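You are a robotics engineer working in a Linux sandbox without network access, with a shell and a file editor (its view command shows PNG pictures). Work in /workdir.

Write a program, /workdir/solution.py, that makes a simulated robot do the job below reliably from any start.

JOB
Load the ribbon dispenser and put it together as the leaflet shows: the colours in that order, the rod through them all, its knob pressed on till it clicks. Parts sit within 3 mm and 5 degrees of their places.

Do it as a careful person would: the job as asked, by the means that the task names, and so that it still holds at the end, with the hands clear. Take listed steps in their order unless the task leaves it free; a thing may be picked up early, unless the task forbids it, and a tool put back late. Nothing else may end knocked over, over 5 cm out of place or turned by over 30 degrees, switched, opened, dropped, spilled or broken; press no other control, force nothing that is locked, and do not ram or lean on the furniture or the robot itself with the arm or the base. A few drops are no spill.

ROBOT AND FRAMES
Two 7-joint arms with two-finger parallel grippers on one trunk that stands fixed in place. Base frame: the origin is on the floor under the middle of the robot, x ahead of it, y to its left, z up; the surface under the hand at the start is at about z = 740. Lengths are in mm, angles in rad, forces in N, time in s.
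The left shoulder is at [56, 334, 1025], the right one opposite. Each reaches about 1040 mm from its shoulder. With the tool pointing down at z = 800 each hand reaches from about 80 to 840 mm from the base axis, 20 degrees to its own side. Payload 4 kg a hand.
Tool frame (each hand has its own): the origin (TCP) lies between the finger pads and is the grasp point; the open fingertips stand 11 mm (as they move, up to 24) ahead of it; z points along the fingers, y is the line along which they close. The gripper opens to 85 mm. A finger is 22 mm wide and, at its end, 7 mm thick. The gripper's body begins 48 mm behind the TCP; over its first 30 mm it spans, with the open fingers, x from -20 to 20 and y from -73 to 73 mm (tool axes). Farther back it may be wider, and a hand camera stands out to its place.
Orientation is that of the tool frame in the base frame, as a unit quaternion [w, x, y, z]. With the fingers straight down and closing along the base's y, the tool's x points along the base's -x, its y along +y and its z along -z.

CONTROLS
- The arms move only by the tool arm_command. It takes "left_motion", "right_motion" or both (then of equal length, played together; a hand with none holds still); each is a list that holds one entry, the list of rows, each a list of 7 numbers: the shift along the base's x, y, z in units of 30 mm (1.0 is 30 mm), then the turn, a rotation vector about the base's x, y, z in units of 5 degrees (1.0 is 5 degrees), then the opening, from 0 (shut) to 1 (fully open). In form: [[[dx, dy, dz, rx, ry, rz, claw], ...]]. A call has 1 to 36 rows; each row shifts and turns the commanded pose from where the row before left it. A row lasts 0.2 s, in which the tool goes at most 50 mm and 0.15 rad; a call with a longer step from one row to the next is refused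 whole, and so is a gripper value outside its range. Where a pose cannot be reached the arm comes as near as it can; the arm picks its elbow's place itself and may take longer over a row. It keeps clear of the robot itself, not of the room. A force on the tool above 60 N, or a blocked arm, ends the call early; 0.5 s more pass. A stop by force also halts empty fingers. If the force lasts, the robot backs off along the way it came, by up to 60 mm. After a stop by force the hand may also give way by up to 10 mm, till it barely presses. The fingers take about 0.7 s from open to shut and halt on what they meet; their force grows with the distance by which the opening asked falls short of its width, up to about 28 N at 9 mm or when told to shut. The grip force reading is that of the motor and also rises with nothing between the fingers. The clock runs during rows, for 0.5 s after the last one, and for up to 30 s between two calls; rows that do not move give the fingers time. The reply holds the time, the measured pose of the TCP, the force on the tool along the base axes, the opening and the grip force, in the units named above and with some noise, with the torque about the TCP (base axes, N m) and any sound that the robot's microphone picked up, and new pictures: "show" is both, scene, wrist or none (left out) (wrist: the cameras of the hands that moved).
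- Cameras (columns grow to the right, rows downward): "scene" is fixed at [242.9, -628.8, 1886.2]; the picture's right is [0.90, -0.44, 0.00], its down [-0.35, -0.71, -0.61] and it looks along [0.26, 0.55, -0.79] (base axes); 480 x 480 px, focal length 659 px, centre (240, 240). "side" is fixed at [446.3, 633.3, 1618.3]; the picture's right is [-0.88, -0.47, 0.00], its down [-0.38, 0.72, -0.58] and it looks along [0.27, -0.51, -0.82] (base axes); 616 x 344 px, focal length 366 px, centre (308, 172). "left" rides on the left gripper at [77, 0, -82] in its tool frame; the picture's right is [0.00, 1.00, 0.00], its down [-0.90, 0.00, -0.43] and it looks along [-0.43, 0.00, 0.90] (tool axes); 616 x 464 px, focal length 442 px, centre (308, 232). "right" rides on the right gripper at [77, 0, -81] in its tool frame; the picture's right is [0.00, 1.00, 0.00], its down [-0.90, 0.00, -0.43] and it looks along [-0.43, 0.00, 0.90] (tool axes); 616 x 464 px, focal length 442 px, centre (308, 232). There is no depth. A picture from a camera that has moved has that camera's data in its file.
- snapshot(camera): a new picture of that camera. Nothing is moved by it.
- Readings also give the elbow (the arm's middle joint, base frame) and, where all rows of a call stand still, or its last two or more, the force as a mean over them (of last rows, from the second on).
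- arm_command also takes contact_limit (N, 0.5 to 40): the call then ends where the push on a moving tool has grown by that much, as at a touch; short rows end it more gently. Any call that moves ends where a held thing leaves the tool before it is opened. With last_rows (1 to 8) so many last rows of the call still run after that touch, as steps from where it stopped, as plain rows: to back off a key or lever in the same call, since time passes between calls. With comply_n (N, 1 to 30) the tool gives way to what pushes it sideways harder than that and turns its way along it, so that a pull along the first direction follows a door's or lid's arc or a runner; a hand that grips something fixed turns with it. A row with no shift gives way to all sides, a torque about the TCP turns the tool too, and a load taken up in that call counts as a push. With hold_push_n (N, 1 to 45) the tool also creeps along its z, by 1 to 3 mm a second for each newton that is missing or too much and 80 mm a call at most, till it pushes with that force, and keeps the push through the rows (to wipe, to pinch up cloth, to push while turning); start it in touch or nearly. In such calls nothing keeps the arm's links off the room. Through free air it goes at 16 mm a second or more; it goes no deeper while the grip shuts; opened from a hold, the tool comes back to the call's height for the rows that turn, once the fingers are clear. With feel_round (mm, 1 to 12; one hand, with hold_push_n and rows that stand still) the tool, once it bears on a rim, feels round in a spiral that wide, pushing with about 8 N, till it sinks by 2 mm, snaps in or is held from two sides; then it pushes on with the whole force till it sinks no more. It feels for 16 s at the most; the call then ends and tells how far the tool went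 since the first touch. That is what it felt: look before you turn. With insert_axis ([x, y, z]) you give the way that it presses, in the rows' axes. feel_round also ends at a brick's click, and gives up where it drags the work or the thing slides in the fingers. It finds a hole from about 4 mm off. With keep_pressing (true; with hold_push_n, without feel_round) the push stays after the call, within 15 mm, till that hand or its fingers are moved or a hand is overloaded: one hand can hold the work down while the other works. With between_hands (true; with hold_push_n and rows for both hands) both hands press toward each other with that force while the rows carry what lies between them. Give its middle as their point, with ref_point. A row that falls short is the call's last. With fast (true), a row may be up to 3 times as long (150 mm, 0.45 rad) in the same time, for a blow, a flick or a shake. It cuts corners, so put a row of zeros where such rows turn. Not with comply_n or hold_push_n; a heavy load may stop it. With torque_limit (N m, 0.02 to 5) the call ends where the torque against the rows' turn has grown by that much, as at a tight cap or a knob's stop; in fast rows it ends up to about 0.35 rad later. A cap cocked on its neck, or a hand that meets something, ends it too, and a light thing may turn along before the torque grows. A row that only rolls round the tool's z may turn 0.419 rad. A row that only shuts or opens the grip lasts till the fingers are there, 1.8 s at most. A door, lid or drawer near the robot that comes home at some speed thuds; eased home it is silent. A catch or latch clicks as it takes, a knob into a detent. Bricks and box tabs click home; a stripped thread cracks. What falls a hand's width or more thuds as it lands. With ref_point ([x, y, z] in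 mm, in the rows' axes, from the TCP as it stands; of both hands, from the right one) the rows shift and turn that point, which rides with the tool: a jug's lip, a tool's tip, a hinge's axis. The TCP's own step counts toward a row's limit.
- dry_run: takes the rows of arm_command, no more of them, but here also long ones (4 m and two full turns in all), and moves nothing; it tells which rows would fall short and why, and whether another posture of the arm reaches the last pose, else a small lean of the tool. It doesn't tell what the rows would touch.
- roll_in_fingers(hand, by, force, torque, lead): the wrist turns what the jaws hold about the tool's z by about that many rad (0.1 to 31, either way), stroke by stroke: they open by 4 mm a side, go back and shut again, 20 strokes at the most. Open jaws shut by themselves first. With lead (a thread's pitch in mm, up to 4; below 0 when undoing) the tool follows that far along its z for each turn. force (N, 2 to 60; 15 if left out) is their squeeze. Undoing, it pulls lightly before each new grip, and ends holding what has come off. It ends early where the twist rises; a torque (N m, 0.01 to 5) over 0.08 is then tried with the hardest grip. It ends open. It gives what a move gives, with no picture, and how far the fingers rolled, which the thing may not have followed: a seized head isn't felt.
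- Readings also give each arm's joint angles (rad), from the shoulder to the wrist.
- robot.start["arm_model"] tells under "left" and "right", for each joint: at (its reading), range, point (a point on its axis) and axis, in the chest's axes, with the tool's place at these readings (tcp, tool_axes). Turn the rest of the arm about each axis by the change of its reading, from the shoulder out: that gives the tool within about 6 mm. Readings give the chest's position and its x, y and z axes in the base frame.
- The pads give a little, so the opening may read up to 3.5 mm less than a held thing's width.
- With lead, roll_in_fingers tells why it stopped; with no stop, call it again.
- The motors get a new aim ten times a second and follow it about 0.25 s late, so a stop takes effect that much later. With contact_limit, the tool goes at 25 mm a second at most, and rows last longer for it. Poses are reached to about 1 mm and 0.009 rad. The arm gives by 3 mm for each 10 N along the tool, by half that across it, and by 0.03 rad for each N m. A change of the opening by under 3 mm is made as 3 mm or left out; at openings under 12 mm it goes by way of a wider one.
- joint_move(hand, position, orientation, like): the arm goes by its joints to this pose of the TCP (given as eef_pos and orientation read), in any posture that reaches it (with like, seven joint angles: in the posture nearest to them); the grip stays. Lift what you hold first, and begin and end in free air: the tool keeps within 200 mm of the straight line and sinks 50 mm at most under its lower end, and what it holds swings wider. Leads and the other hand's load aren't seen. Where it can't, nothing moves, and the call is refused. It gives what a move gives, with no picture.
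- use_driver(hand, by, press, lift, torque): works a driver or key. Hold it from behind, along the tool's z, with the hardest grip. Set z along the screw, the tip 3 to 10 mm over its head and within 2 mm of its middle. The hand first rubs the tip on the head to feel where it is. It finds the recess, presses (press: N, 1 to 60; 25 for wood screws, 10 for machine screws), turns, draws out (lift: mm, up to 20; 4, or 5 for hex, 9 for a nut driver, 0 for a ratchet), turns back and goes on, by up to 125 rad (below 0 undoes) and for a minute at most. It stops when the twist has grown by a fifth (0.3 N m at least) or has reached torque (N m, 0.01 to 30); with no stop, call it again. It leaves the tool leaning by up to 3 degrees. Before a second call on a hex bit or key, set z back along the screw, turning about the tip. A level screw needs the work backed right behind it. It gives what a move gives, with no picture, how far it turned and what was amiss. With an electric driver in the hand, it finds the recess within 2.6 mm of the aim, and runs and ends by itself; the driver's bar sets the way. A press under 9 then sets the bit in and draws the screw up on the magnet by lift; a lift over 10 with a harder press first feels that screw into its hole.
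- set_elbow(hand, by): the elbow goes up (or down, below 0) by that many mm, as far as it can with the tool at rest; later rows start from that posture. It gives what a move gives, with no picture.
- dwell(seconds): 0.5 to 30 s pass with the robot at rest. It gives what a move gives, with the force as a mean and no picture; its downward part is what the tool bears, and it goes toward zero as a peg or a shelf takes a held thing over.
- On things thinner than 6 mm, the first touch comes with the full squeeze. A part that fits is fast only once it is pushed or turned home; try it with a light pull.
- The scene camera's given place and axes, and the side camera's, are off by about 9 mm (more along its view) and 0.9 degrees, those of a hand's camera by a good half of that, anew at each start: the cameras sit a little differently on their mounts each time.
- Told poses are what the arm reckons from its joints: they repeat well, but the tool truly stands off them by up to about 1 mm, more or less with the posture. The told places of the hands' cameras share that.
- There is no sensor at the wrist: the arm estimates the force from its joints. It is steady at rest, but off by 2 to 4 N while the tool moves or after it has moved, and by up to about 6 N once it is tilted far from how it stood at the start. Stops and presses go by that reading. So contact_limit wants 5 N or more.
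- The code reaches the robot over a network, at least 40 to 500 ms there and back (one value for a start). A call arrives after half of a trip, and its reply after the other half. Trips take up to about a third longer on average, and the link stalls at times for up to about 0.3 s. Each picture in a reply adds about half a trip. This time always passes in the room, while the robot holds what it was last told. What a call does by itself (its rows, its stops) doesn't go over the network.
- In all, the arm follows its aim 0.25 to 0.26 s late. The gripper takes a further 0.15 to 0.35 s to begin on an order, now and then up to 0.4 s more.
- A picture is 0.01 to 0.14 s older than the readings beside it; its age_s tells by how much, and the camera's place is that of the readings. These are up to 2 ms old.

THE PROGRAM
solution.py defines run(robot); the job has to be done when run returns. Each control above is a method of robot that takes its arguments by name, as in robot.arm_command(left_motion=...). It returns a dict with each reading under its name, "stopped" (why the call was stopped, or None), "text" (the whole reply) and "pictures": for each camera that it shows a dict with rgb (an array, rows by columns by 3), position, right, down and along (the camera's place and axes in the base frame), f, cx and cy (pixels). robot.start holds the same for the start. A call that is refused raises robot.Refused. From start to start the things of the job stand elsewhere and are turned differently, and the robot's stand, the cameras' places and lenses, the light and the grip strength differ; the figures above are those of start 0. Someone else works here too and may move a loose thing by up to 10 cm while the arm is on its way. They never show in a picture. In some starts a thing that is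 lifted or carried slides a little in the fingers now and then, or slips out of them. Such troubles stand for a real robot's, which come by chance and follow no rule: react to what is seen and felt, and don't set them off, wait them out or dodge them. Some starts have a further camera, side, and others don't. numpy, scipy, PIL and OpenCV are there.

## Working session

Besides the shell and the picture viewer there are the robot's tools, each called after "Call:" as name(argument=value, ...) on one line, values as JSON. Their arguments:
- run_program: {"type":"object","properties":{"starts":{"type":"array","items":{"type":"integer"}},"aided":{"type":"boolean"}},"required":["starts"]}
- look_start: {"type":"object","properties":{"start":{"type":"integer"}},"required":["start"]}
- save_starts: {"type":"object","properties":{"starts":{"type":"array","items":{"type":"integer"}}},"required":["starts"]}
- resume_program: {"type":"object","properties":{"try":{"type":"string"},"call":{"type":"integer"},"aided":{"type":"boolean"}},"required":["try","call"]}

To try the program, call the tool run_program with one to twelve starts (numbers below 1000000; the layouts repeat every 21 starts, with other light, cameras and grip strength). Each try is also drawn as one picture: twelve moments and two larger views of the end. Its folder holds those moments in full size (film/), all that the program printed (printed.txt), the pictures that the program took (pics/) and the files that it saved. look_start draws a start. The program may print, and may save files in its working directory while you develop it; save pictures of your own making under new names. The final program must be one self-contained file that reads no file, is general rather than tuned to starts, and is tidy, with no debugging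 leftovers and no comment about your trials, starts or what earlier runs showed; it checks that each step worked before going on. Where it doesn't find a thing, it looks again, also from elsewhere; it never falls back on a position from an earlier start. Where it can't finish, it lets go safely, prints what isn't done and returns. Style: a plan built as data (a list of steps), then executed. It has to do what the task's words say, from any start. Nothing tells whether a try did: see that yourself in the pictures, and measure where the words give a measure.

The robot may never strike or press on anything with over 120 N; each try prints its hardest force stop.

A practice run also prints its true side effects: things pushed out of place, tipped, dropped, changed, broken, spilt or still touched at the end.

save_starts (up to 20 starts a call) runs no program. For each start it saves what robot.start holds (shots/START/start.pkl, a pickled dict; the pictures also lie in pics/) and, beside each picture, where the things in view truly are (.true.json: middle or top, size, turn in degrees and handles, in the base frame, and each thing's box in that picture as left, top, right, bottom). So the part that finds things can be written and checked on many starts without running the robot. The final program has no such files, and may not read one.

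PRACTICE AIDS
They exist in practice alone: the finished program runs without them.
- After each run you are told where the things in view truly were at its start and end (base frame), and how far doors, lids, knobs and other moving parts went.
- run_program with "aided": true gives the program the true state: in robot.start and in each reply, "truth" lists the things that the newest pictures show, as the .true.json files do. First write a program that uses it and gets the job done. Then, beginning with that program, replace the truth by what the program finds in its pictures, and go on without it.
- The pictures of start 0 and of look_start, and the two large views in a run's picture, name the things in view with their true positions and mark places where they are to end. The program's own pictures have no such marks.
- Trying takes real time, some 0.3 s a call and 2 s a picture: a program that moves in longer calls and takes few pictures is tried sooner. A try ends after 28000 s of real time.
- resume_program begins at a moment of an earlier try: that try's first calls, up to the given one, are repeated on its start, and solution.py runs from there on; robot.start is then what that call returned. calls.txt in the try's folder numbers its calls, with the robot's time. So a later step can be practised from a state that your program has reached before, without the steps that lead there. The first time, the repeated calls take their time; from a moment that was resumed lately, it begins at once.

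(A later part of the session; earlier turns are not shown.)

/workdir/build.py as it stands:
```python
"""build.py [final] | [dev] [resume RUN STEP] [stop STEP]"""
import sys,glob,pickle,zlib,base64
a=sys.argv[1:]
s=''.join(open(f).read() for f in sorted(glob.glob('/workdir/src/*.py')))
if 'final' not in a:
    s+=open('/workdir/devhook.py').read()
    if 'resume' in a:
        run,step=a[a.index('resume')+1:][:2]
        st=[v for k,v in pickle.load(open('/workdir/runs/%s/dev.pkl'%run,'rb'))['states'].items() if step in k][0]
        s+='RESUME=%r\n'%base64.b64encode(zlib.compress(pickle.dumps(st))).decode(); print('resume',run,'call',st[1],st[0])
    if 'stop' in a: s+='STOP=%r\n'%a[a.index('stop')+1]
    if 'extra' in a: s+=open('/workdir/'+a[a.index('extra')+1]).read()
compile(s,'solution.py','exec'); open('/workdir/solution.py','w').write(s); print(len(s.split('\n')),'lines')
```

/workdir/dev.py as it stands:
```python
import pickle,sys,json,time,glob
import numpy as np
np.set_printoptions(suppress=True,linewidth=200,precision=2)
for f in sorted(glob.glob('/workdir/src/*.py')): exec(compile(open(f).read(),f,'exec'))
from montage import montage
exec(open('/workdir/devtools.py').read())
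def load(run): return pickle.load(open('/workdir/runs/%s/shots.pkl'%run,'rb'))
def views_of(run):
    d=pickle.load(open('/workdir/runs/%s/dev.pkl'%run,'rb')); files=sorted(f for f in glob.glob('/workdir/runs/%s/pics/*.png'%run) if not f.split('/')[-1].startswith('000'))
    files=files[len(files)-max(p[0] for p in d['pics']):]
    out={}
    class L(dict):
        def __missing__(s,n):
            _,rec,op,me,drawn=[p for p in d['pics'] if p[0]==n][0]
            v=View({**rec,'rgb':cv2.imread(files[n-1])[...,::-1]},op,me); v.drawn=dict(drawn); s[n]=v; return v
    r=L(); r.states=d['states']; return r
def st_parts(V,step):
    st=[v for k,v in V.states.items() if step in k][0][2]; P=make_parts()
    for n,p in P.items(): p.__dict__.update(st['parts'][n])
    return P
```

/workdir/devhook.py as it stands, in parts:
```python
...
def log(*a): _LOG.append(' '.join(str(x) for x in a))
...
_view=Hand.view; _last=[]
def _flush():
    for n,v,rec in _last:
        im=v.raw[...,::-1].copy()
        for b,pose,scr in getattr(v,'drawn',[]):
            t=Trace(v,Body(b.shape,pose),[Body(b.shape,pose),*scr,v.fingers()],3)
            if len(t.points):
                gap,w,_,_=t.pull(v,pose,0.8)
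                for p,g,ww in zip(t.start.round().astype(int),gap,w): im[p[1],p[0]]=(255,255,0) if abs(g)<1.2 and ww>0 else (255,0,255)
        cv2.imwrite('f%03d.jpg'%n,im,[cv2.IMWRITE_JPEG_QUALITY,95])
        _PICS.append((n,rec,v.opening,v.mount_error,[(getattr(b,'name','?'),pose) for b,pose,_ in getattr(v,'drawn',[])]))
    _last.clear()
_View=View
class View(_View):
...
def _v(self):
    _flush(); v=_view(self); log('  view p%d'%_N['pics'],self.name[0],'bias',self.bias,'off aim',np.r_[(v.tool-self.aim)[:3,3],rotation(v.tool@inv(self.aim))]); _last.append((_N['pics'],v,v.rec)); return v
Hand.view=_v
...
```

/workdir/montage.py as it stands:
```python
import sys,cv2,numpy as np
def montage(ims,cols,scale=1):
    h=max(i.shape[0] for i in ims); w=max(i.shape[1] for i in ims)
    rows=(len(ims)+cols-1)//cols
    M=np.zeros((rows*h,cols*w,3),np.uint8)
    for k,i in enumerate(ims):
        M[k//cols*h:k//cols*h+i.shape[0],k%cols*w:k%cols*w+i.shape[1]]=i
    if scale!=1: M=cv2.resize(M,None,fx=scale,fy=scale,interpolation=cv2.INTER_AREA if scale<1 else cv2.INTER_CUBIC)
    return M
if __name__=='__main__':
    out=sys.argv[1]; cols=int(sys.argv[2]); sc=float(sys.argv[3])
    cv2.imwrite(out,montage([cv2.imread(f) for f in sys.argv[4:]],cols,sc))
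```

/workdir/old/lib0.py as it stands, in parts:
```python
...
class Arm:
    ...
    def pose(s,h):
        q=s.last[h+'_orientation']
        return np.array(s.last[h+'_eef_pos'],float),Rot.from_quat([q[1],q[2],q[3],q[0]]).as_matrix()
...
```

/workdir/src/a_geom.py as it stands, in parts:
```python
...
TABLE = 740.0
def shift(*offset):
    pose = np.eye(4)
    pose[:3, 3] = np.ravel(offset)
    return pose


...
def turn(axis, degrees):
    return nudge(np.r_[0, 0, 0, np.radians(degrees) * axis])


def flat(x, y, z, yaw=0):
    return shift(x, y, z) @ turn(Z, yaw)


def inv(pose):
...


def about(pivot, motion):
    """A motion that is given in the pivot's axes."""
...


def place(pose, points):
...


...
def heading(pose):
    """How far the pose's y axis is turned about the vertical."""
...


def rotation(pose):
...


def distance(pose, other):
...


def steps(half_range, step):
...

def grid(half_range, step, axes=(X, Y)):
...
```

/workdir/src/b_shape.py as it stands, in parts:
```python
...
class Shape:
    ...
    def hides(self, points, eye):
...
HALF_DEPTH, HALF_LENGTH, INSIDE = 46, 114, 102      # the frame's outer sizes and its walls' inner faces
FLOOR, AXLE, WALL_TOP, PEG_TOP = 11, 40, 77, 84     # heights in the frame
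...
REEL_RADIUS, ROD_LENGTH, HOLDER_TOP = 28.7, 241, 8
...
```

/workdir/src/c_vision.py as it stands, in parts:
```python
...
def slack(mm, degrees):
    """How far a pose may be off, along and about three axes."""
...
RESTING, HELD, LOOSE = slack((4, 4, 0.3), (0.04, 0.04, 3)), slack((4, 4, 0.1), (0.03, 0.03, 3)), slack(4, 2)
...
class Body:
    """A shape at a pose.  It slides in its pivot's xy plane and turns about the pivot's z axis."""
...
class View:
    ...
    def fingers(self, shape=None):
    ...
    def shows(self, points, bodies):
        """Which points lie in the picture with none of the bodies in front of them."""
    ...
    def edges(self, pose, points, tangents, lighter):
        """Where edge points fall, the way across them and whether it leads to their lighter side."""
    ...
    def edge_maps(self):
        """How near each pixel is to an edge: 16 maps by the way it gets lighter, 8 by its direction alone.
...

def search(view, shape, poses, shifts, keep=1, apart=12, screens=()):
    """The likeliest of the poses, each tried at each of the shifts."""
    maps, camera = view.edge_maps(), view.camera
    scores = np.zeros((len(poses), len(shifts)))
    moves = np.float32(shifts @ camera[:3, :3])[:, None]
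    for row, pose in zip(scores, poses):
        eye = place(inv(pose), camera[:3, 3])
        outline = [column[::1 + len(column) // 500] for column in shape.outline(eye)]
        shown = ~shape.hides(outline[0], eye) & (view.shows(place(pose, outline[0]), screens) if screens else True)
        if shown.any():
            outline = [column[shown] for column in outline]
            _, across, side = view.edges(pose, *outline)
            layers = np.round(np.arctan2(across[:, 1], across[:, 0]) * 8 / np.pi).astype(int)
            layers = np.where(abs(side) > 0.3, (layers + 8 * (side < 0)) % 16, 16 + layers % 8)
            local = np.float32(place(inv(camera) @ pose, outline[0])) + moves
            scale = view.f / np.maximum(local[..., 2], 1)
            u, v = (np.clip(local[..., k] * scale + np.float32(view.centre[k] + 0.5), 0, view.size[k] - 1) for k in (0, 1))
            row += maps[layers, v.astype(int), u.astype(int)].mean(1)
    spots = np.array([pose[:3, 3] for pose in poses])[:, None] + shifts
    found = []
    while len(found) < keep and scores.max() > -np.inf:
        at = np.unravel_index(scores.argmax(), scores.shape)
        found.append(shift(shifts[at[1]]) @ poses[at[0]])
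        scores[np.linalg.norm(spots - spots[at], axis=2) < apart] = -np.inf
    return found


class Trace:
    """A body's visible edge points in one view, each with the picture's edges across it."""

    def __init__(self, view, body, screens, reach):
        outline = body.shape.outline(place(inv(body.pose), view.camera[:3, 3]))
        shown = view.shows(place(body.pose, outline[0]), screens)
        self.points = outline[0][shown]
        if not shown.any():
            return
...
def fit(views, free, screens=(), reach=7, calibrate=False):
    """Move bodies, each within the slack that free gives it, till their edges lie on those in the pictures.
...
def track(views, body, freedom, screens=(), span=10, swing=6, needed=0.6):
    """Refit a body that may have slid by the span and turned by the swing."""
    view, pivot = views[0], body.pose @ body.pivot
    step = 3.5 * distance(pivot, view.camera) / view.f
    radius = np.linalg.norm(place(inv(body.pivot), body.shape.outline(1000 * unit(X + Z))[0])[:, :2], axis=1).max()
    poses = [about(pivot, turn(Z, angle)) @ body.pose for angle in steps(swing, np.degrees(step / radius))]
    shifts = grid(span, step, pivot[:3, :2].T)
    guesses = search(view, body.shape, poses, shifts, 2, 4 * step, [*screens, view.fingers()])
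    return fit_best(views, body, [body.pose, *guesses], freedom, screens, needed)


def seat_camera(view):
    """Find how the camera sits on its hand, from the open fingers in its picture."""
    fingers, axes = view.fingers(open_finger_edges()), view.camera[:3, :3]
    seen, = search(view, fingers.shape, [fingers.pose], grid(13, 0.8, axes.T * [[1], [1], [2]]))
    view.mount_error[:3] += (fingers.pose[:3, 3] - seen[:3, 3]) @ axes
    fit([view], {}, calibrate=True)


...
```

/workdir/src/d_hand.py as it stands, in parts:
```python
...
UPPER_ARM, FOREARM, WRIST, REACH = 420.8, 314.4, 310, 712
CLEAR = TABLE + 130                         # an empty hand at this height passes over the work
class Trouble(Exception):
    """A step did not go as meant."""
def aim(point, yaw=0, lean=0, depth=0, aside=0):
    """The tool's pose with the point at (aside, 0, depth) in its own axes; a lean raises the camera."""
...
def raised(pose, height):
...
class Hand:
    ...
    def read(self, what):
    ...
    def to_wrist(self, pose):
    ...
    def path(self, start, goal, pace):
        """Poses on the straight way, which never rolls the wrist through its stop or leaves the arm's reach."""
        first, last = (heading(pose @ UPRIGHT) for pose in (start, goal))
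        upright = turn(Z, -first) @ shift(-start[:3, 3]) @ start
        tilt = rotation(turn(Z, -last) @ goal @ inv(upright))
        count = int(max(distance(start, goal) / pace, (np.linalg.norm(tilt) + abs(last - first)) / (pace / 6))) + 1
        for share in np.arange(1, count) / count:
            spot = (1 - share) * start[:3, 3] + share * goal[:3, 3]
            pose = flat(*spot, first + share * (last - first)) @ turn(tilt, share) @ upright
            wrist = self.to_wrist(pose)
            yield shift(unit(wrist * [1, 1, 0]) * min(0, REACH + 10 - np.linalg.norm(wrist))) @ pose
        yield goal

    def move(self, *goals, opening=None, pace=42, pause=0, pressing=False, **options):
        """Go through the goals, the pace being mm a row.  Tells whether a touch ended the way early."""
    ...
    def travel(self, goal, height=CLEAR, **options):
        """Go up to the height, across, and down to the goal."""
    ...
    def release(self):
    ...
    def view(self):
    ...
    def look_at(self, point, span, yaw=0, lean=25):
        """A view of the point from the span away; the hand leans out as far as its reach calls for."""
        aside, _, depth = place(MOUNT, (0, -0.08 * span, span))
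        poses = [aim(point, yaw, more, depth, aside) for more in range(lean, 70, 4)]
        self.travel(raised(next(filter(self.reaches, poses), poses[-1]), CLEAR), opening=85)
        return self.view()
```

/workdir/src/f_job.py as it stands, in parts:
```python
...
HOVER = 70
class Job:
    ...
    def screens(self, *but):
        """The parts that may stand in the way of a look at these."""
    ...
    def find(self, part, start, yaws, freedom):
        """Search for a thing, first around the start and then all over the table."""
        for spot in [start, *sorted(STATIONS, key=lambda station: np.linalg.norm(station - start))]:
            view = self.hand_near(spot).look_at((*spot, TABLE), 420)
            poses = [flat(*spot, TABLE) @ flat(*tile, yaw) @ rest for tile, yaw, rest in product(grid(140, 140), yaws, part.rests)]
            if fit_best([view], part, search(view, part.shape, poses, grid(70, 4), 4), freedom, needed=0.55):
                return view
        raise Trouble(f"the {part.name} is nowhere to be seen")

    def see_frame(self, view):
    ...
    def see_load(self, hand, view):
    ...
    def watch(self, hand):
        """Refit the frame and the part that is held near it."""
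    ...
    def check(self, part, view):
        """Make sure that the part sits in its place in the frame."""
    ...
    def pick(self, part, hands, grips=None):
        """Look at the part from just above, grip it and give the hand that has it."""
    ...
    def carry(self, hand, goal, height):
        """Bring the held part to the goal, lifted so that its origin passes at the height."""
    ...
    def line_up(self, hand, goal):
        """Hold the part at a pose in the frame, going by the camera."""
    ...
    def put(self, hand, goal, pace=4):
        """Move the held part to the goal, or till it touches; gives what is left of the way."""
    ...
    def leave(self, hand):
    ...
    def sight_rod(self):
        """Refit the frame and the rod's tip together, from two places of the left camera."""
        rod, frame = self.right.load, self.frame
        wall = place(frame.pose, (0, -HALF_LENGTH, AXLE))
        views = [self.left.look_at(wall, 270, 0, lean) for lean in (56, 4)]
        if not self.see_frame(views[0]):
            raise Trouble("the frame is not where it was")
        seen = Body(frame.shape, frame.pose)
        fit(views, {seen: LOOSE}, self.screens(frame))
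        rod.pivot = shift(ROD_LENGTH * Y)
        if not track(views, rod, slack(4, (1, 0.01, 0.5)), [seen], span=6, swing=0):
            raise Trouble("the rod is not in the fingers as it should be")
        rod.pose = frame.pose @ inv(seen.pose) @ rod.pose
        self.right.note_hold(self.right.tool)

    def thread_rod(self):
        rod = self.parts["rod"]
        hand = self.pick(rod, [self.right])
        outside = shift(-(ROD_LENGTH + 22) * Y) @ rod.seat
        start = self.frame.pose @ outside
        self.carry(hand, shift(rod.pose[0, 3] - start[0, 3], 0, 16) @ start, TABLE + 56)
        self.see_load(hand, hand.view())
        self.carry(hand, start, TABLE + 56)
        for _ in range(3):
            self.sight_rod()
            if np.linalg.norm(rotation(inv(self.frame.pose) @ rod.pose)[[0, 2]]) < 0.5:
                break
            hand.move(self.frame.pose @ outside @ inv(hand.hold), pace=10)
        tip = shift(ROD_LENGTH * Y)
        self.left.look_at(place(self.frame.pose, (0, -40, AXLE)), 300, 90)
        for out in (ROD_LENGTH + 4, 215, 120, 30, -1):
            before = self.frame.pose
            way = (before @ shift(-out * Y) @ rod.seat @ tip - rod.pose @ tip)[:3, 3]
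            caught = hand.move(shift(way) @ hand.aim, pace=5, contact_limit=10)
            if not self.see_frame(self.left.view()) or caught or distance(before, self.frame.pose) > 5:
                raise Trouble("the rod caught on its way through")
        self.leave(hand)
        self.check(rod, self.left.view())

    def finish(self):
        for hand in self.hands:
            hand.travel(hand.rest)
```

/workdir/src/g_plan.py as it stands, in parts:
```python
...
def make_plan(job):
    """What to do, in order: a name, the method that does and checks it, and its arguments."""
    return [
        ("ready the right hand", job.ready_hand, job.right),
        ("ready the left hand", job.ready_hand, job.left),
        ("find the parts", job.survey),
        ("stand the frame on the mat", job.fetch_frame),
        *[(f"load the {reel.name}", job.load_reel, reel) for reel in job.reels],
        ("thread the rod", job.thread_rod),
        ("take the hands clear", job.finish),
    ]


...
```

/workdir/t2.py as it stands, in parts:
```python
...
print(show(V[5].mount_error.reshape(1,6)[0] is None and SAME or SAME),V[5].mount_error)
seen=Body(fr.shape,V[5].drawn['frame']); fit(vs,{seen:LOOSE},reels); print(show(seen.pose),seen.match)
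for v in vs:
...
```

View /workdir/v/a.png

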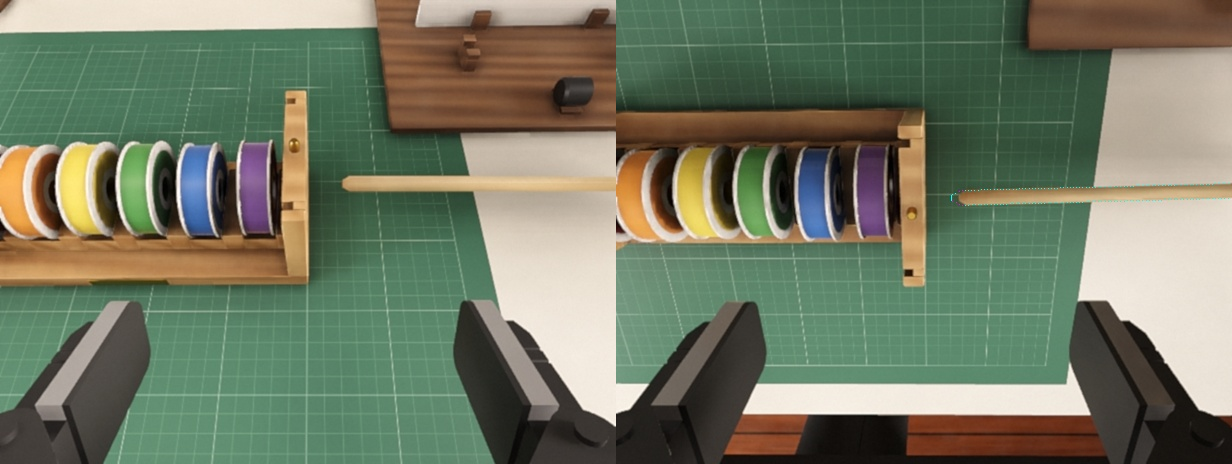

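```bash
cd /workdir; sed -i "s/V\[5\].drawn\['frame'\]/flat(500.79,-7.04,740,0.33)/" t2.py; python - <<'E'
s=open('devhook.py').read()
s=s.replace("def _flush():\n    for n,v,rec in _last:","def _flush(keep=0):\n    for n,v,rec in _last[:max(0,len(_last)-keep)]:").replace("    _last.clear()\n","    del _last[:max(0,len(_last)-keep)]\n").replace("    _flush(); v=_view(self)","    _flush(1); v=_view(self)")
open('devhook.py','w').write(s)
E
rm v/a.png; python t2.py
```

```text
[0. 0. 0. 0. 0. 0.] [ 3.23  2.39 -3.78 -0.   -0.01  0.  ]
[500.52  -6.75 740.73  -0.35  -0.23   0.15] 0.7479376718606783
[500.62  -6.9  740.63  -0.38  -0.23   0.01] 0.802
[500.38  -6.52 740.45  -0.36  -0.24   0.26] 0.7347972972972973
[ 503.97 -386.35  794.2    -0.12   -0.      0.34] 0.9940119760479041
```

View /workdir/v/a.png

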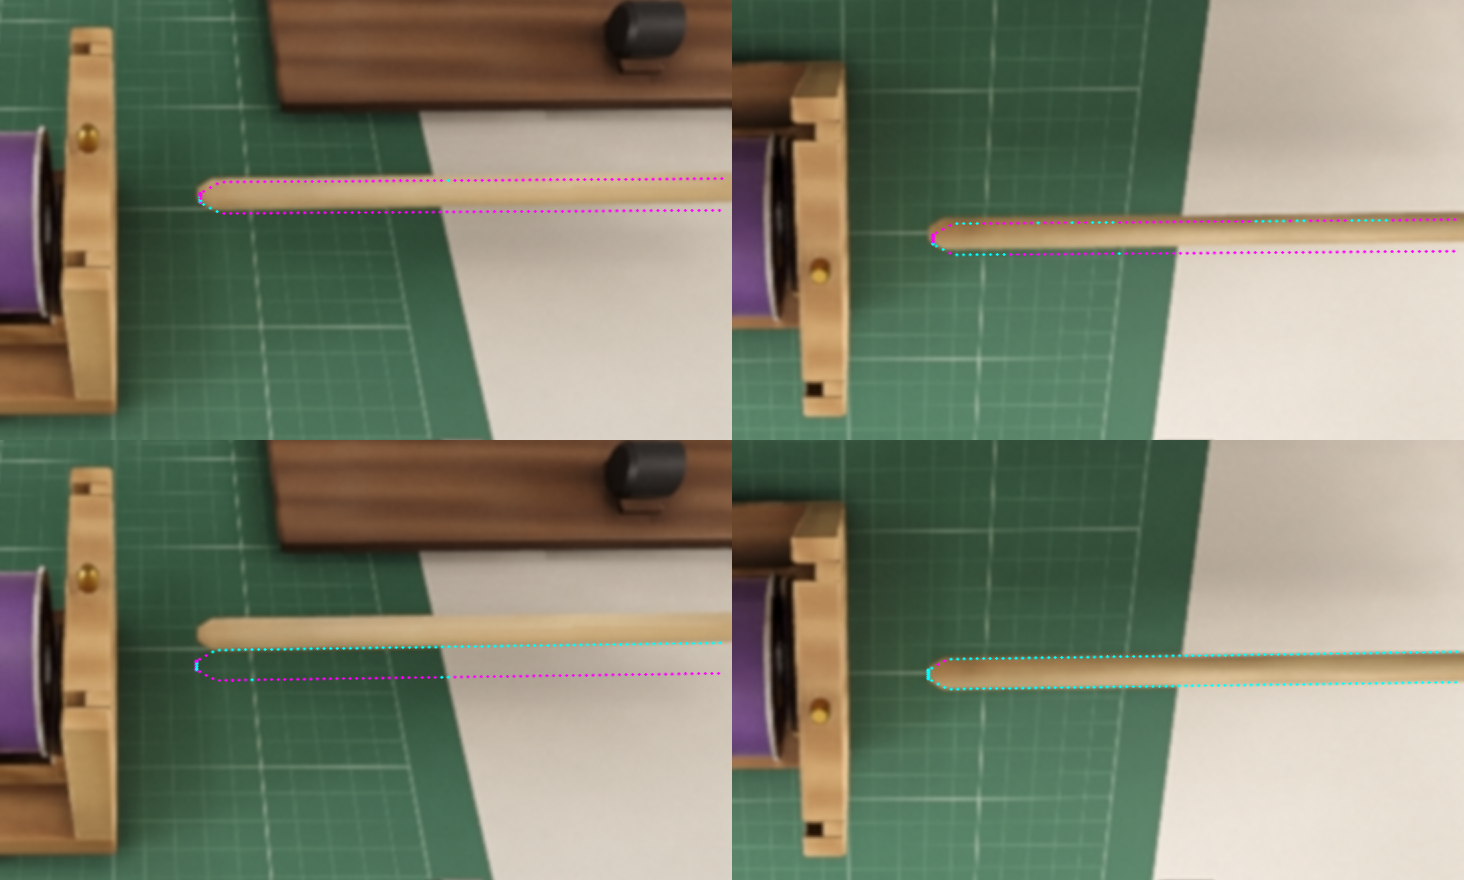

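```bash
cd /workdir; python - <<'E'
s=open('src/c_vision.py').read()
a=s.index('def search('); b=s.index('class Trace')
s=s[:a]+'''def likeness(view, shape, pose, shifts, screens):
    """How well the picture's edges agree with the shape at each shift of the pose."""
    camera = view.camera
    eye = place(inv(pose), camera[:3, 3])
    outline = [column[::1 + len(column) // 500] for column in shape.outline(eye)]
    shown = ~shape.hides(outline[0], eye)
    if screens is not None:
        shown &= view.shows(place(pose, outline[0]), [*screens, view.fingers()])
    if not shown.any():
        return np.zeros(len(shifts))
    outline = [column[shown] for column in outline]
    _, across, side = view.edges(pose, *outline)
    layers = np.round(np.arctan2(across[:, 1], across[:, 0]) * 8 / np.pi).astype(int)
    layers = np.where(abs(side) > 0.3, (layers + 8 * (side < 0)) % 16, 16 + layers % 8)
    local = np.float32(place(inv(camera) @ pose, outline[0])) + np.float32(shifts @ camera[:3, :3])[:, None]
    scale = view.f / np.maximum(local[..., 2], 1)
    u, v = (np.clip(local[..., k] * scale + np.float32(view.centre[k] + 0.5), 0, view.size[k] - 1) for k in (0, 1))
    return view.edge_maps()[layers, v.astype(int), u.astype(int)].mean(1)


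def search(views, shape, poses, shifts, keep=1, apart=12, screens=None):
    """The likeliest of the poses, each tried at each of the shifts."""
    scores = np.array([sum(likeness(view, shape, pose, shifts, screens) for view in views) for pose in poses])
    spots = np.array([pose[:3, 3] for pose in poses])[:, None] + shifts
    found = []
    while len(found) < keep and scores.max() > -np.inf:
        at = np.unravel_index(scores.argmax(), scores.shape)
        found.append(shift(shifts[at[1]]) @ poses[at[0]])
        scores[np.linalg.norm(spots - spots[at], axis=2) < apart] = -np.inf
    return found


'''+s[b:]
s=s.replace('''    """Refit a body that may have slid by the span and turned by the swing."""''','''    """Refit a body that may have slid by the span and turned by the swing; two views also follow it off its plane."""''')
s=s.replace('''    shifts = grid(span, step, pivot[:3, :2].T)
    guesses = search(view, body.shape, poses, shifts, 2, 4 * step, [*screens, view.fingers()])''','''    shifts = grid(span, step, pivot[:3, :1 + len(views)].T)
    guesses = search(views, body.shape, poses, shifts, 2, 4 * step, screens)''')
s=s.replace("seen, = search(view, fingers","seen, = search([view], fingers")
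open('src/c_vision.py','w').write(s)

s=open('src/d_hand.py').read()
s=s.replace('''        count = int(max(distance(start, goal) / pace, (np.linalg.norm(tilt) + abs(last - first)) / (pace / 6))) + 1
''','''        count = int(max(distance(start, goal) / pace, (np.linalg.norm(tilt) + abs(last - first)) / (pace / 6))) + 1
        reach = max(REACH + 10, *(np.linalg.norm(self.to_wrist(pose)) for pose in (start, goal)))
''').replace("min(0, REACH + 10 - np.linalg.norm(wrist))","min(0, reach - np.linalg.norm(wrist))")
s=s.replace('''        """A view of the point from the span away; the hand leans out as far as its reach calls for."""''','''        """A view of the point from the span away, with the lean changed as far as the reach calls for."""''')
s=s.replace('''        poses = [aim(point, yaw, more, depth, aside) for more in range(lean, 70, 4)]
        self.travel(raised(next(filter(self.reaches, poses), poses[-1]), CLEAR), opening=85)
''','''        poses = [raised(aim(point, yaw, lean + more, depth, aside), CLEAR) for more in sorted(steps(44, 4), key=abs)]
        if not any(map(self.reaches, poses)):
            raise Trouble(f"the {self.name} camera cannot get there")
        self.travel(next(filter(self.reaches, poses)), opening=85)
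''')
open('src/d_hand.py','w').write(s)

s=open('src/f_job.py').read()
s=s.replace("search(view, part.shape","search([view], part.shape")
s=s.replace("[seen], span=6, swing=0):","[seen], span=16, swing=0, needed=0.8):")
s=s.replace('''        self.see_load(hand, hand.view())
        self.carry(hand, start''','''        self.carry(hand, start''')
s=s.replace("self.left.look_at(place(self.frame.pose, (0, -40, AXLE)), 300, 90)","self.left.look_at(place(self.frame.pose, (0, -10, AXLE)), 290)")
a=s.index('    def finish')
s=s[:a]+'''    def pass_knob(self):
        """The right hand lays the knob on the mat, where the left one reaches it."""
        knob = self.parts["knob"]
        hand = self.pick(knob, [self.right])
        spot = self.frame.pose @ shift(-HALF_DEPTH - 60, -10, 11) @ turn(Y, rotation(knob.pose)[1])
        self.carry(hand, shift(12 * Z) @ spot, TABLE + 50)
        self.see_load(hand, hand.view())
        self.put(hand, shift(-1.5 * Z) @ spot)
        hand.move(opening=knob.width + 4, pause=5, pressing=True)
        self.leave(hand)
        knob.pose = flat(*knob.pose[:2, 3], TABLE + 11, heading(knob.pose))
        if not track([hand.view()], knob, RESTING, span=25):
            raise Trouble("the knob is not on the mat")

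    def press_knob(self):
        knob, frame = self.parts["knob"], self.frame
        hand = self.pick(knob, [self.left], [aim((0, 10, 0), 90, -20, 17, -4)])
        outside = shift(24 * Y) @ knob.seat
        hand.move(raised(knob.pose, TABLE + 50) @ inv(hand.hold))
        self.carry(hand, frame.pose @ shift(-HALF_DEPTH - 60, 40, 0) @ outside, TABLE + 50)
        self.carry(hand, frame.pose @ outside, TABLE + 50)
        self.line_up(hand, outside)
        back = frame.pose @ aim((0, -HALF_LENGTH - 20, AXLE), -90, -12, 22, -12)
        self.right.travel(shift(-12 * frame.pose[:3, 1]) @ back, opening=0)
        self.right.move(back, pace=4, contact_limit=7)
        self.right.view()
        self.watch(hand)
        along = frame.pose[:3, 1]
        hand.move(frame.pose @ shift(11 * Y) @ knob.seat @ inv(hand.hold), pace=3, contact_limit=8)
        hand.view()
        for _ in range(10):
            hand.move(shift(-2.5 * along) @ hand.aim, pace=1.5, pause=2, pressing=True)
            if "click" in hand.reply["text"] or abs(hand.read("wrist_force") @ along) > 50:
                break
        hand.view()
        hand.release()
        hand.move(shift(15 * along) @ hand.aim)
        self.right.move(shift(-15 * along) @ self.right.aim, pressing=True)
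        self.right.move(shift(HOVER * Z) @ self.right.aim)
        self.check(knob, hand.look_at(place(frame.pose, knob.seat[:3, 3]), 220))

'''+s[a:]
open('src/f_job.py','w').write(s)
s=open('src/g_plan.py').read()
s=s.replace('''        ("take the hands''','''        ("pass the knob to the left hand", job.pass_knob),
        ("press the knob on", job.press_knob),
        ("take the hands''')
open('src/g_plan.py','w').write(s)
E
python build.py resume 010_start1 thread
```

```text
resume 010_start1 call 117 thread the rod
1126 lines
```

Call:
resume_program(try="010_start1", call=117)

```text
start 1: the program ran to its end; ended at 273 s after 29 calls; force stops 0; side effects: ribbon rod is still touched; picture: runs/012_start1/film.png
truly, at the start (base frame, mm): dispenser frame middle [695.0, -12.0, 782.0], turned -124.0 degrees; ribbon reel middle [717.0, 301.0, 777.0], turned 170.0 degrees; ribbon reel middle [615.0, 253.0, 777.0], turned 170.0 degrees; ribbon reel middle [706.0, 237.0, 777.0], turned 170.0 degrees; ribbon reel middle [638.0, 381.0, 777.0], turned 170.0 degrees; ribbon reel middle [729.0, 365.0, 777.0], turned 170.0 degrees; ribbon reel middle [627.0, 317.0, 777.0], turned 170.0 degrees; back panel middle [799.0, 286.0, 781.0], turned -100.0 degrees; notched guide middle [705.0, -325.0, 766.0], turned -90.0 degrees; reel rod middle [656.0, -325.0, 764.0], turned 0.0 degrees; dispenser lid middle [788.0, -325.0, 773.0], turned -90.0 degrees; end knob middle [605.0, -325.0, 759.0], turned 180.0 degrees; rod board middle [710.0, -325.0, 752.0], turned -90.0 degrees; reel rack middle [700.0, 304.0, 752.0], turned -100.0 degrees
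truly, at the end (base frame, mm): dispenser frame middle [498.0, 24.0, 783.0], turned -90.0 degrees; ribbon reel middle [497.0, 108.0, 781.0], turned -54.0 degrees; ribbon reel middle [497.0, 75.0, 781.0], turned -21.0 degrees; ribbon reel middle [499.0, 40.0, 781.0], turned -110.0 degrees; ribbon reel middle [499.0, 6.0, 782.0], turned -176.0 degrees; ribbon reel middle [497.0, -28.0, 782.0], turned -4.0 degrees; ribbon reel middle [498.0, -61.0, 782.0], turned -177.0 degrees; back panel middle [799.0, 286.0, 781.0], turned -100.0 degrees; notched guide middle [705.0, -325.0, 766.0], turned -90.0 degrees; reel rod middle [497.0, -40.0, 781.0], turned 11.0 degrees; dispenser lid middle [788.0, -325.0, 773.0], turned -90.0 degrees; end knob middle [606.0, -325.0, 759.0], turned 0.0 degrees; rod board middle [710.0, -325.0, 752.0], turned -90.0 degrees
[p10 c146] thread the rod: the rod caught on its way through
EXC Trouble('the rod caught on its way through')
calls 146 pics 10 clock 272 real 70
```

```bash
cd /workdir; sed -n '9,/TROUBLE/p' runs/012_start1/log.txt | cut -c1-190 | grep -v view
```

```text
    c124 t236 r n3 d[ 0.3  0.3 32.1] r[ 0.1 -0.1 -0.1] @ [655.4, -458.2, 807.0] F [0.5, -0.9, -1.0] T [0.14, -0.09, -0.04] o 21.6  
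    c125 t237 r n3 d[ 0.  52.7 -0.6] r[ 0.  -0.   0.1] @ [656.4, -405.1, 807.1] F [-0.9, -2.3, -0.6] T [0.25, -0.32, -0.14] o 21.6  
    c126 t238 r n1 d[0.4 0.6 0.6] r[-0.2  0.  -0. ] @ [656.3, -405.4, 806.7] F [-0.8, -2.4, -0.6] T [0.25, -0.31, -0.15] o 21.6  
    c127 t240 r n7 d[-155.7   -0.6  -16.6] r[ 0.2 -0.   0. ] @ [500.5, -405.9, 791.2] F [0.9, -3.0, -1.4] T [0.34, -0.06, 0.14] o 21.6  
    c128 t245 l n14 d[ -61.5 -470.  -128.1] r[ -0. -56.   0.] @ [367.2, -121.4, 891.0] F [-2.0, 1.4, 1.8] T [-0.09, -0.01, -0.14] o 85.1  
    c130 t248 l n10 d[139.7  -0.3  60.6] r[-0. 52. -0.] @ [507.7, -121.3, 952.5] F [0.7, 0.7, 0.6] T [-0.01, 0.23, -0.06] o 85.1  
  fit p3 frame OK m0.74 n500 [500.54  -6.69 740.14   0.    -0.01   0.25] moved [ 0.91 -0.7   0.14  0.   -0.01  0.13]
  fit p3 rod OK m0.95 n356 [ 502.73 -381.81  780.09    0.14   -0.07    0.44] moved [ 2.43  1.4  -0.06  0.2  -0.    0.44]
    c132 t250 r n1 d[-2.  -1.7  4.2] r[-0.6 -0.3 -0.4] @ [498.2, -407.2, 794.5] F [0.4, -1.4, -1.3] T [0.29, -0.08, -0.07] o 21.6  
    c133 t252 l n10 d[-138.    -0.1  -59.4] r[ -0. -52.  -0.] @ [368.8, -121.7, 893.5] F [-1.2, 1.3, 1.8] T [0.18, 0.14, -0.12] o 85.1  
    c135 t255 l n10 d[138.9  -0.2  60. ] r[ 0. 52. -0.] @ [508.7, -120.9, 953.6] F [-0.8, -0.8, 0.4] T [0.1, -0.01, 0.02] o 85.1  
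  fit p5 frame OK m0.68 n503 [500.76  -7.15 740.16   0.01  -0.01   0.31] moved [ 0.22 -0.46  0.16  0.01 -0.01  0.05]
  fit p5 rod OK m0.98 n354 [ 500.69 -383.69  784.05   -0.41    0.14    0.4 ] moved [-0.84 -0.24  4.05 -0.53 -0.   -0.11]
    c137 t258 l n5 d[-63.9 103.6  11.4] r[ -0. -21.   0.] @ [444.3, -17.4, 964.4] F [-2.0, 0.6, 0.1] T [0.15, -0.14, -0.08] o 85.1  
    c139 t260 r n4 d[ 1.4 18.  -0.5] r[-0.  0.  0.] @ [500.0, -388.9, 793.9] F [1.4, -1.3, -0.9] T [0.2, -0.09, 0.05] o 21.6 {'contact_limit': 10} 
  fit p7 frame OK m0.86 n843 [500.26  -6.52 739.98  -0.    -0.04   0.22] moved [-0.49  0.64 -0.02 -0.   -0.04 -0.09]
    c141 t262 r n7 d[-0.5 30.4 -0.1] r[0. 0. 0.] @ [499.3, -359.5, 794.2] F [-1.2, -2.7, -2.5] T [0.55, -0.46, -0.2] o 21.6 {'contact_limit': 10} 
  fit p8 frame OK m0.84 n846 [500.23  -6.43 739.99  -0.    -0.04   0.21] moved [-0.03  0.09 -0.01 -0.   -0.04 -0.01]
    c143 t267 r n20 d[-0.9 96.1 -0.3] r[0. 0. 0.] @ [499.7, -262.8, 794.2] F [-0.4, -1.4, -1.1] T [0.13, -0.25, -0.09] o 21.6 {'contact_limit': 10} 
  fit p9 frame OK m0.84 n832 [500.2   -6.5  740.01  -0.    -0.03   0.2 ] moved [-0.03 -0.08  0.01 -0.   -0.03 -0.01]
    c145 t272 r n18 d[-1.4 89.3  0.1] r[ 0.  0. -0.] @ [497.3, -173.9, 794.2] F [0.5, -2.4, -2.1] T [0.09, -0.24, -0.08] o 21.6 {'contact_limit': 10} 
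  fit p10 frame FAIL m0.36 n773 [500.2  -6.5 740.    0.    0.    0.2] moved [ 0.  0.  0.  0.  0. -0.]
!! TROUBLE the rod caught on its way through
```

```bash
cd /workdir; python - <<'E'
s=open('src/f_job.py').read()
s=s.replace('''        seen = Body(frame.shape, frame.pose)
        fit(views, {seen: LOOSE}, self.screens(frame))''','''        seen = Body(frame.shape, frame.pose)
        fit(views, {seen: slack(4, 0.01)}, self.screens(frame))''')
a=s.index("        tip = shift(ROD_LENGTH * Y)\n"); b=s.index('    def pass_knob')
s=s[:a]+'''        self.left.look_at(place(self.frame.pose, (0, -10, AXLE)), 290)
        for out in (ROD_LENGTH + 4, 215, 140, 65):
            at_wall = (0, min(out, ROD_LENGTH), 0)
            way = place(self.frame.pose @ shift(0, -out, -0.4) @ rod.seat, at_wall) - place(rod.pose, at_wall)
            caught, before = hand.move(shift(way) @ hand.aim, pace=5, contact_limit=10), self.frame.pose
            if not self.see_frame(self.left.view()) or caught or distance(before, self.frame.pose) > 5:
                raise Trouble("the rod caught on its way through")
        self.leave(hand)
        self.push_rod(65)
        self.free_rod()
        self.check(rod, self.left.view())

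    def push_rod(self, out):
        """Push the rod home from so far out, with the side of the shut right fingers, and leave them there."""
        home = self.frame.pose @ aim((0, -HALF_LENGTH - 20, AXLE), -90, -12, 22, -12)
        self.right.travel(shift(-(out + 12) * self.frame.pose[:3, 1]) @ home, opening=0)
        self.right.move(home, pace=5, contact_limit=10)

    def free_rod(self):
        self.right.move(shift(-15 * self.frame.pose[:3, 1]) @ self.right.aim, pressing=True)
        self.right.move(shift(HOVER * Z) @ self.right.aim)

'''+s[b:]
a=s.index("        back = frame.pose @ aim("); b=s.index("        self.right.view()")
s=s[:a]+"        self.push_rod(0)\n"+s[b:]
s=s.replace('''        self.right.move(shift(-15 * along) @ self.right.aim, pressing=True)
        self.right.move(shift(HOVER * Z) @ self.right.aim)
''','''        self.free_rod()
''')
open('src/f_job.py','w').write(s)
E
python build.py resume 010_start1 thread
cat > L <<'E'
#!/bin/bash
# L run step [width]: log of a step, without views
sed -n "/== .*$2/,\$p" /workdir/runs/$1*/log.txt | awk 'NR>1&&/^(==|Traceback)/{exit}1' | grep -v '^  view' | sed -E 's/ +/ /g; s/ ?T \[[^]]*\]//; s/\[ /[/g; s/ \]/]/g; s/r\[-?0\. -?0\. -?0\.\] //; s/contact_limit/cl/' | cut -c1-${3:-170}
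E
chmod +x L
```

```text
resume 010_start1 call 117 thread the rod
1134 lines
```

Call:
resume_program(try="010_start1", call=117)

```text
start 1: the program ran to its end; ended at 275 s after 31 calls; force stops 0; side effects: none; picture: runs/013_start1/film.png
truly, at the start (base frame, mm): dispenser frame middle [695.0, -12.0, 782.0], turned -124.0 degrees; ribbon reel middle [717.0, 301.0, 777.0], turned 170.0 degrees; ribbon reel middle [615.0, 253.0, 777.0], turned 170.0 degrees; ribbon reel middle [706.0, 237.0, 777.0], turned 170.0 degrees; ribbon reel middle [638.0, 381.0, 777.0], turned 170.0 degrees; ribbon reel middle [729.0, 365.0, 777.0], turned 170.0 degrees; ribbon reel middle [627.0, 317.0, 777.0], turned 170.0 degrees; back panel middle [799.0, 286.0, 781.0], turned -100.0 degrees; notched guide middle [705.0, -325.0, 766.0], turned -90.0 degrees; reel rod middle [656.0, -325.0, 764.0], turned 0.0 degrees; dispenser lid middle [788.0, -325.0, 773.0], turned -90.0 degrees; end knob middle [605.0, -325.0, 759.0], turned 180.0 degrees; rod board middle [710.0, -325.0, 752.0], turned -90.0 degrees; reel rack middle [700.0, 304.0, 752.0], turned -100.0 degrees
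truly, at the end (base frame, mm): dispenser frame middle [498.0, 18.0, 782.0], turned -90.0 degrees; ribbon reel middle [497.0, 103.0, 781.0], turned -175.0 degrees; ribbon reel middle [498.0, 69.0, 781.0], turned -180.0 degrees; ribbon reel middle [499.0, 34.0, 781.0], turned 180.0 degrees; ribbon reel middle [499.0, 0.0, 781.0], turned -180.0 degrees; ribbon reel middle [498.0, -34.0, 781.0], turned 0.0 degrees; ribbon reel middle [499.0, -67.0, 781.0], turned -180.0 degrees; back panel middle [799.0, 286.0, 781.0], turned -100.0 degrees; notched guide middle [705.0, -325.0, 766.0], turned -90.0 degrees; reel rod middle [498.0, -11.0, 779.0], turned 3.0 degrees; dispenser lid middle [788.0, -325.0, 773.0], turned -90.0 degrees; end knob middle [605.0, -325.0, 759.0], turned 179.0 degrees; rod board middle [710.0, -325.0, 752.0], turned -90.0 degrees
[p9 c148] thread the rod: the frame is not where it was
EXC Trouble('the frame is not where it was')
calls 148 pics 9 clock 275 real 76
```

```bash
cd /workdir; ./L 013 thread | tail -22; python montage.py v/a.png 2 1 runs/013_start1/f008.jpg runs/013_start1/f009.jpg
```

```text
 c127 t240 r n7 d[-155.3 -0.9 -16.6] r[0. -0. 0.1] @ [500.7, -404.5, 791.4] F [0.5, -2.8, -1.4] o 21.6 
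 c128 t245 l n14 d[-61.5 -470. -128.1] r[-0. -56. 0.] @ [367.2, -121.7, 891.3] F [-2.1, 2.1, 1.5] o 85.1 
 c130 t248 l n10 d[139.2 0.3 60.2] r[-0.1 52. 0.] @ [506.6, -121.5, 951.2] F [0.3, 0.6, 0.7] o 85.1 
 fit p3 frame OK m0.72 n501 [500.76 -6.87 740.22 -0.01 -0.01 0.28] moved [1.14 -0.88 0.22 -0.01 -0.01 0.15]
 fit p3 rod OK m0.94 n358 [502.73 -381.24 780.82 0.06 0. 0.53] moved [2.21 1.19 1.01 0.04 0. 0.51]
 c132 t251 l n6 d[-62.5 102.8 12.4] r[0. -21. -0.] @ [444.6, -19.2, 963.8] F [-0.6, -0.6, -0.1] o 85.1 
 c134 t253 r n4 d[0.4 15.5 -0.6] @ [501.4, -389.0, 790.8] F [0.0, -3.7, -0.5] o 21.6 {'cl': 10} 
 fit p5 frame OK m0.83 n845 [500.42 -6.54 740.18 0. -0.02 0.22] moved [-0.34 0.34 0.18 0. -0.02 -0.06]
 c136 t256 r n7 d[-1. 30.3 -0.] @ [500.6, -358.6, 790.9] F [-1.6, -5.2, -1.5] o 21.6 {'cl': 10} 
 fit p6 frame OK m0.85 n834 [500.42 -6.52 740.2 0. -0.02 0.22] moved [-0. 0.02 0.2 0. -0.02 -0.]
 c138 t260 r n15 d[-0.9 74.9 -0.] @ [498.9, -283.8, 791.0] F [0.4, -2.5, -0.1] o 21.6 {'cl': 10} 
 fit p7 frame OK m0.84 n825 [500.08 -6.48 740.17 0. -0.03 0.04] moved [-0.34 0.04 0.17 0. -0.03 -0.18]
 c140 t264 r n16 d[-0.6 75.2 -0.1] @ [499.0, -208.6, 790.7] F [0.3, -3.0, -0.2] o 21.6 {'cl': 10} 
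 fit p8 frame OK m0.84 n820 [500.03 -6.45 740.18 0. -0.03 0.01] moved [-0.05 0.03 0.18 0. -0.03 -0.03]
 c142 t266 r n1 d[0. 0. 0.] @ [498.9, -208.5, 790.6] F [0.3, -3.0, -0.1] o 38.4 
 c143 t267 r n2 d[0. 0. 70.] @ [498.6, -208.7, 861.1] F [0.0, -0.8, -1.7] o 38.4 
 c144 t269 r n7 d[1.5 -24.7 -60.7] r[-23. -0.1 -0.4] @ [500.6, -233.1, 800.3] F [-0.1, 0.2, 0.5] o 0.0 
 c145 t273 r n16 d[-0. 77. 0.] @ [500.4, -157.0, 800.0] F [0.3, -1.6, 0.0] o 0.0 {'cl': 10} 
 c146 t274 r n1 d[0. -15. -0.] @ [500.1, -171.5, 800.0] F [-0.4, -0.1, -0.6] o 0.0 
 c147 t275 r n2 d[0. 0. 70.] @ [500.3, -171.5, 870.5] F [0.1, -1.1, 1.1] o 0.0 
 fit p9 frame FAIL m0.39 n782 [500.03 -6.45 740. 0. 0. 0.01] moved [0. 0. 0. 0. 0. -0.]
!! TROUBLE the frame is not where it was
```

View /workdir/v/a.png

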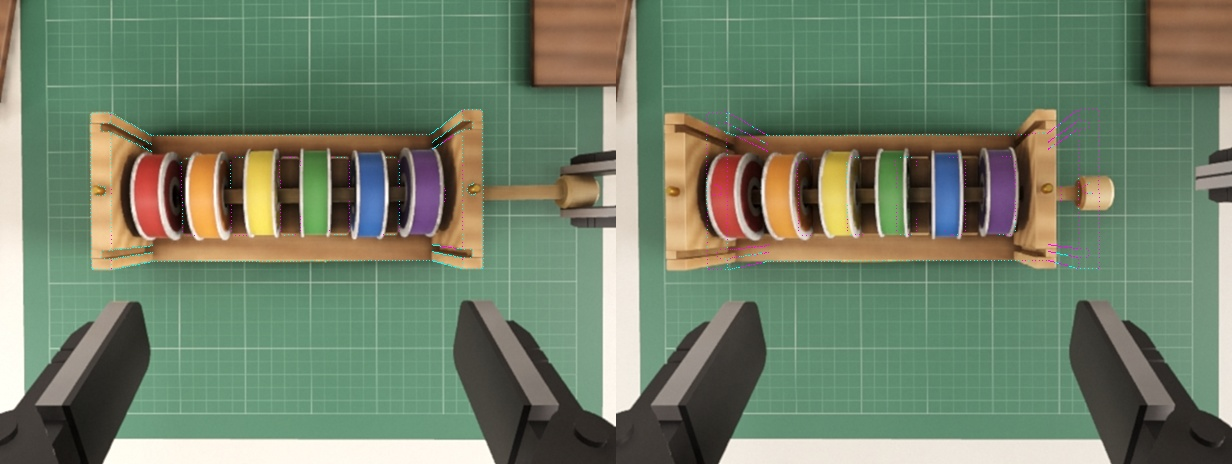

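```bash
cd /workdir; cat > x1.py <<'E'
def _leave(self,hand):
    rod=hand.load; fr=self.frame
    def go(out):
        way=place(fr.pose@shift(0,-out,-0.4)@rod.seat,(0,out,0))-place(rod.pose,(0,out,0))
        hand.move(shift(way)@hand.aim,pace=3,contact_limit=10)
    go(32)
    base=hand.aim
    for ax,a in ((X,0),(X,0.47),(X,0.47),(X,-1.41),(X,-0.47),(X,0.94),(Z,0.47),(Z,0.47),(Z,-1.41),(Z,-0.47)):
        hand.move(about(fr.pose@shift(0,-108,40),turn(ax,a))@hand.aim,pace=3,pressing=True)
        before=fr.pose; go(15); v=self.left.view(); self.see_frame(v)
        b=Body(rod.shape,rod.pose,shift(0,120,0)); fit([v],{b:slack((3,3,0.01),(0.01,0.01,1))},self.screens(rod))
        print(ax,a,'moved %.1f'%distance(before,fr.pose),'tip by hand',place(inv(fr.pose)@rod.pose,241*Y),'by eye',place(inv(fr.pose)@b.pose,241*Y),'%.2f'%b.match,hand.read('wrist_force'))
        go(32)
    raise Trouble('end')
Job.leave=_leave
E
python build.py resume 010_start1 thread extra x1.py
```

```text
resume 010_start1 call 117 thread the rod
1149 lines
```

Call:
resume_program(try="010_start1", call=117)

```text
start 1: the program ran to its end; ended at 319 s after 65 calls; force stops 0; side effects: ribbon rod is still touched; picture: runs/014_start1/film.png
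truly, at the start (base frame, mm): dispenser frame middle [695.0, -12.0, 782.0], turned -124.0 degrees; ribbon reel middle [717.0, 301.0, 777.0], turned 170.0 degrees; ribbon reel middle [615.0, 253.0, 777.0], turned 170.0 degrees; ribbon reel middle [706.0, 237.0, 777.0], turned 170.0 degrees; ribbon reel middle [638.0, 381.0, 777.0], turned 170.0 degrees; ribbon reel middle [729.0, 365.0, 777.0], turned 170.0 degrees; ribbon reel middle [627.0, 317.0, 777.0], turned 170.0 degrees; back panel middle [799.0, 286.0, 781.0], turned -100.0 degrees; notched guide middle [705.0, -325.0, 766.0], turned -90.0 degrees; reel rod middle [656.0, -325.0, 764.0], turned 0.0 degrees; dispenser lid middle [788.0, -325.0, 773.0], turned -90.0 degrees; end knob middle [605.0, -325.0, 759.0], turned 180.0 degrees; rod board middle [710.0, -325.0, 752.0], turned -90.0 degrees; reel rack middle [700.0, 304.0, 752.0], turned -100.0 degrees
truly, at the end (base frame, mm): dispenser frame middle [496.0, 9.0, 782.0], turned -90.0 degrees; ribbon reel middle [496.0, 94.0, 781.0], turned 0.0 degrees; ribbon reel middle [495.0, 60.0, 781.0], turned 0.0 degrees; ribbon reel middle [496.0, 25.0, 781.0], turned -179.0 degrees; ribbon reel middle [496.0, -9.0, 781.0], turned -180.0 degrees; ribbon reel middle [496.0, -43.0, 781.0], turned -180.0 degrees; ribbon reel middle [496.0, -76.0, 781.0], turned -180.0 degrees; back panel middle [799.0, 286.0, 781.0], turned -100.0 degrees; notched guide middle [705.0, -325.0, 766.0], turned -90.0 degrees; reel rod middle [496.0, -28.0, 780.0], turned -3.0 degrees; dispenser lid middle [788.0, -325.0, 773.0], turned -90.0 degrees; end knob middle [605.0, -325.0, 759.0], turned 179.0 degrees; rod board middle [710.0, -325.0, 752.0], turned -90.0 degrees
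[1. 0. 0.] 0 moved 1.5 tip by hand [ -0.13 111.44  39.85] by eye [ -0.33 111.21  39.85] 0.83 [ 1.2 -1.  -1.7]
[1. 0. 0.] 0.47 moved 1.0 tip by hand [ -0.37 111.51  41.22] by eye [ -0.62 111.41  41.22] 0.86 [ 1.3 -1.5 -0.7]
[1. 0. 0.] 0.47 moved 0.9 tip by hand [ -0.2  110.77  44.12] by eye [ -0.61 111.15  44.13] 0.84 [ 2.5 -2.4  0.4]
[1. 0. 0.] -1.41 moved 1.0 tip by hand [  0.62 113.38  37.55] by eye [  0.28 113.52  37.55] 0.91 [ 1.4 -1.7 -0.1]
[1. 0. 0.] -0.47 moved 0.0 tip by hand [ -0.1  112.02  36.04] by eye [ -0.17 111.97  36.04] 0.88 [ 1.4 -1.8  1.5]
[1. 0. 0.] 0.94 moved 0.4 tip by hand [  0.05 113.02  38.98] by eye [ -0.18 113.03  38.98] 0.83 [ 0.8 -2.3 -2.2]
[0. 0. 1.] 0.47 moved 0.4 tip by hand [ -0.04 111.41  38.64] by eye [ -0.34 111.33  38.65] 0.90 [ 1.1 -1.8 -0.7]
[0. 0. 1.] 0.47 moved 9.4 tip by hand [ -3.07 102.61  39.77] by eye [ -3.24 102.33  39.78] 0.88 [ 0.4 -3.9  0.2]
[0. 0. 1.] -1.41 moved 3.0 tip by hand [  2.15 109.56  39.47] by eye [  1.35 109.4   39.46] 0.92 [ 0.7 -2.5 -0.7]
[0. 0. 1.] -0.47 moved 0.9 tip by hand [  1.93 112.29  40.13] by eye [  1.18 112.32  40.12] 0.91 [ 1.1 -0.1 -2.5]
[p18 c182] thread the rod: end
EXC Trouble('end')
calls 182 pics 18 clock 319 real 196
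```

```bash
cd /workdir; python - <<'E'
s=open('src/f_job.py').read()
a=s.index("        for out in (ROD_LENGTH + 4, 215, 140, 65):"); b=s.index('    def push_rod')
s=s[:a]+'''        if not (all(map(self.feed_rod, (ROD_LENGTH + 4, 215, 125, 32))) and self.enter_far_wall() and self.feed_rod(-1)):
            hand.move(shift((start - rod.pose)[:3, 3]) @ hand.aim, pace=8)
            raise Trouble("the rod caught on its way through")
        self.leave(hand)
        self.check(rod, self.left.view())

    def feed_rod(self, out):
        """Slide the held rod on till so much of it is outside.  Where it catches, it pushes the frame along."""
        hand, before, at_wall = self.right, self.frame.pose, (0, min(out, ROD_LENGTH), 0)
        way = place(before @ shift(0, -out, -0.4) @ hand.load.seat, at_wall) - place(hand.load.pose, at_wall)
        caught = hand.move(shift(way) @ hand.aim, pace=5, contact_limit=10)
        return self.see_frame(self.left.view()) and not caught and distance(before, self.frame.pose) < 4.5

    def enter_far_wall(self):
        hand = self.right
        for pitch in (0, 0.5, -0.5):
            hand.move(self.frame.pose @ hand.load.seat @ turn(X, pitch) @ shift(-32 * Y) @ inv(hand.hold), pace=4)
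            if self.feed_rod(16):
                return True
        return False

'''+s[b:]
open('src/f_job.py','w').write(s)
E
python build.py resume 010_start1 thread
```

```text
resume 010_start1 call 117 thread the rod
1144 lines
```

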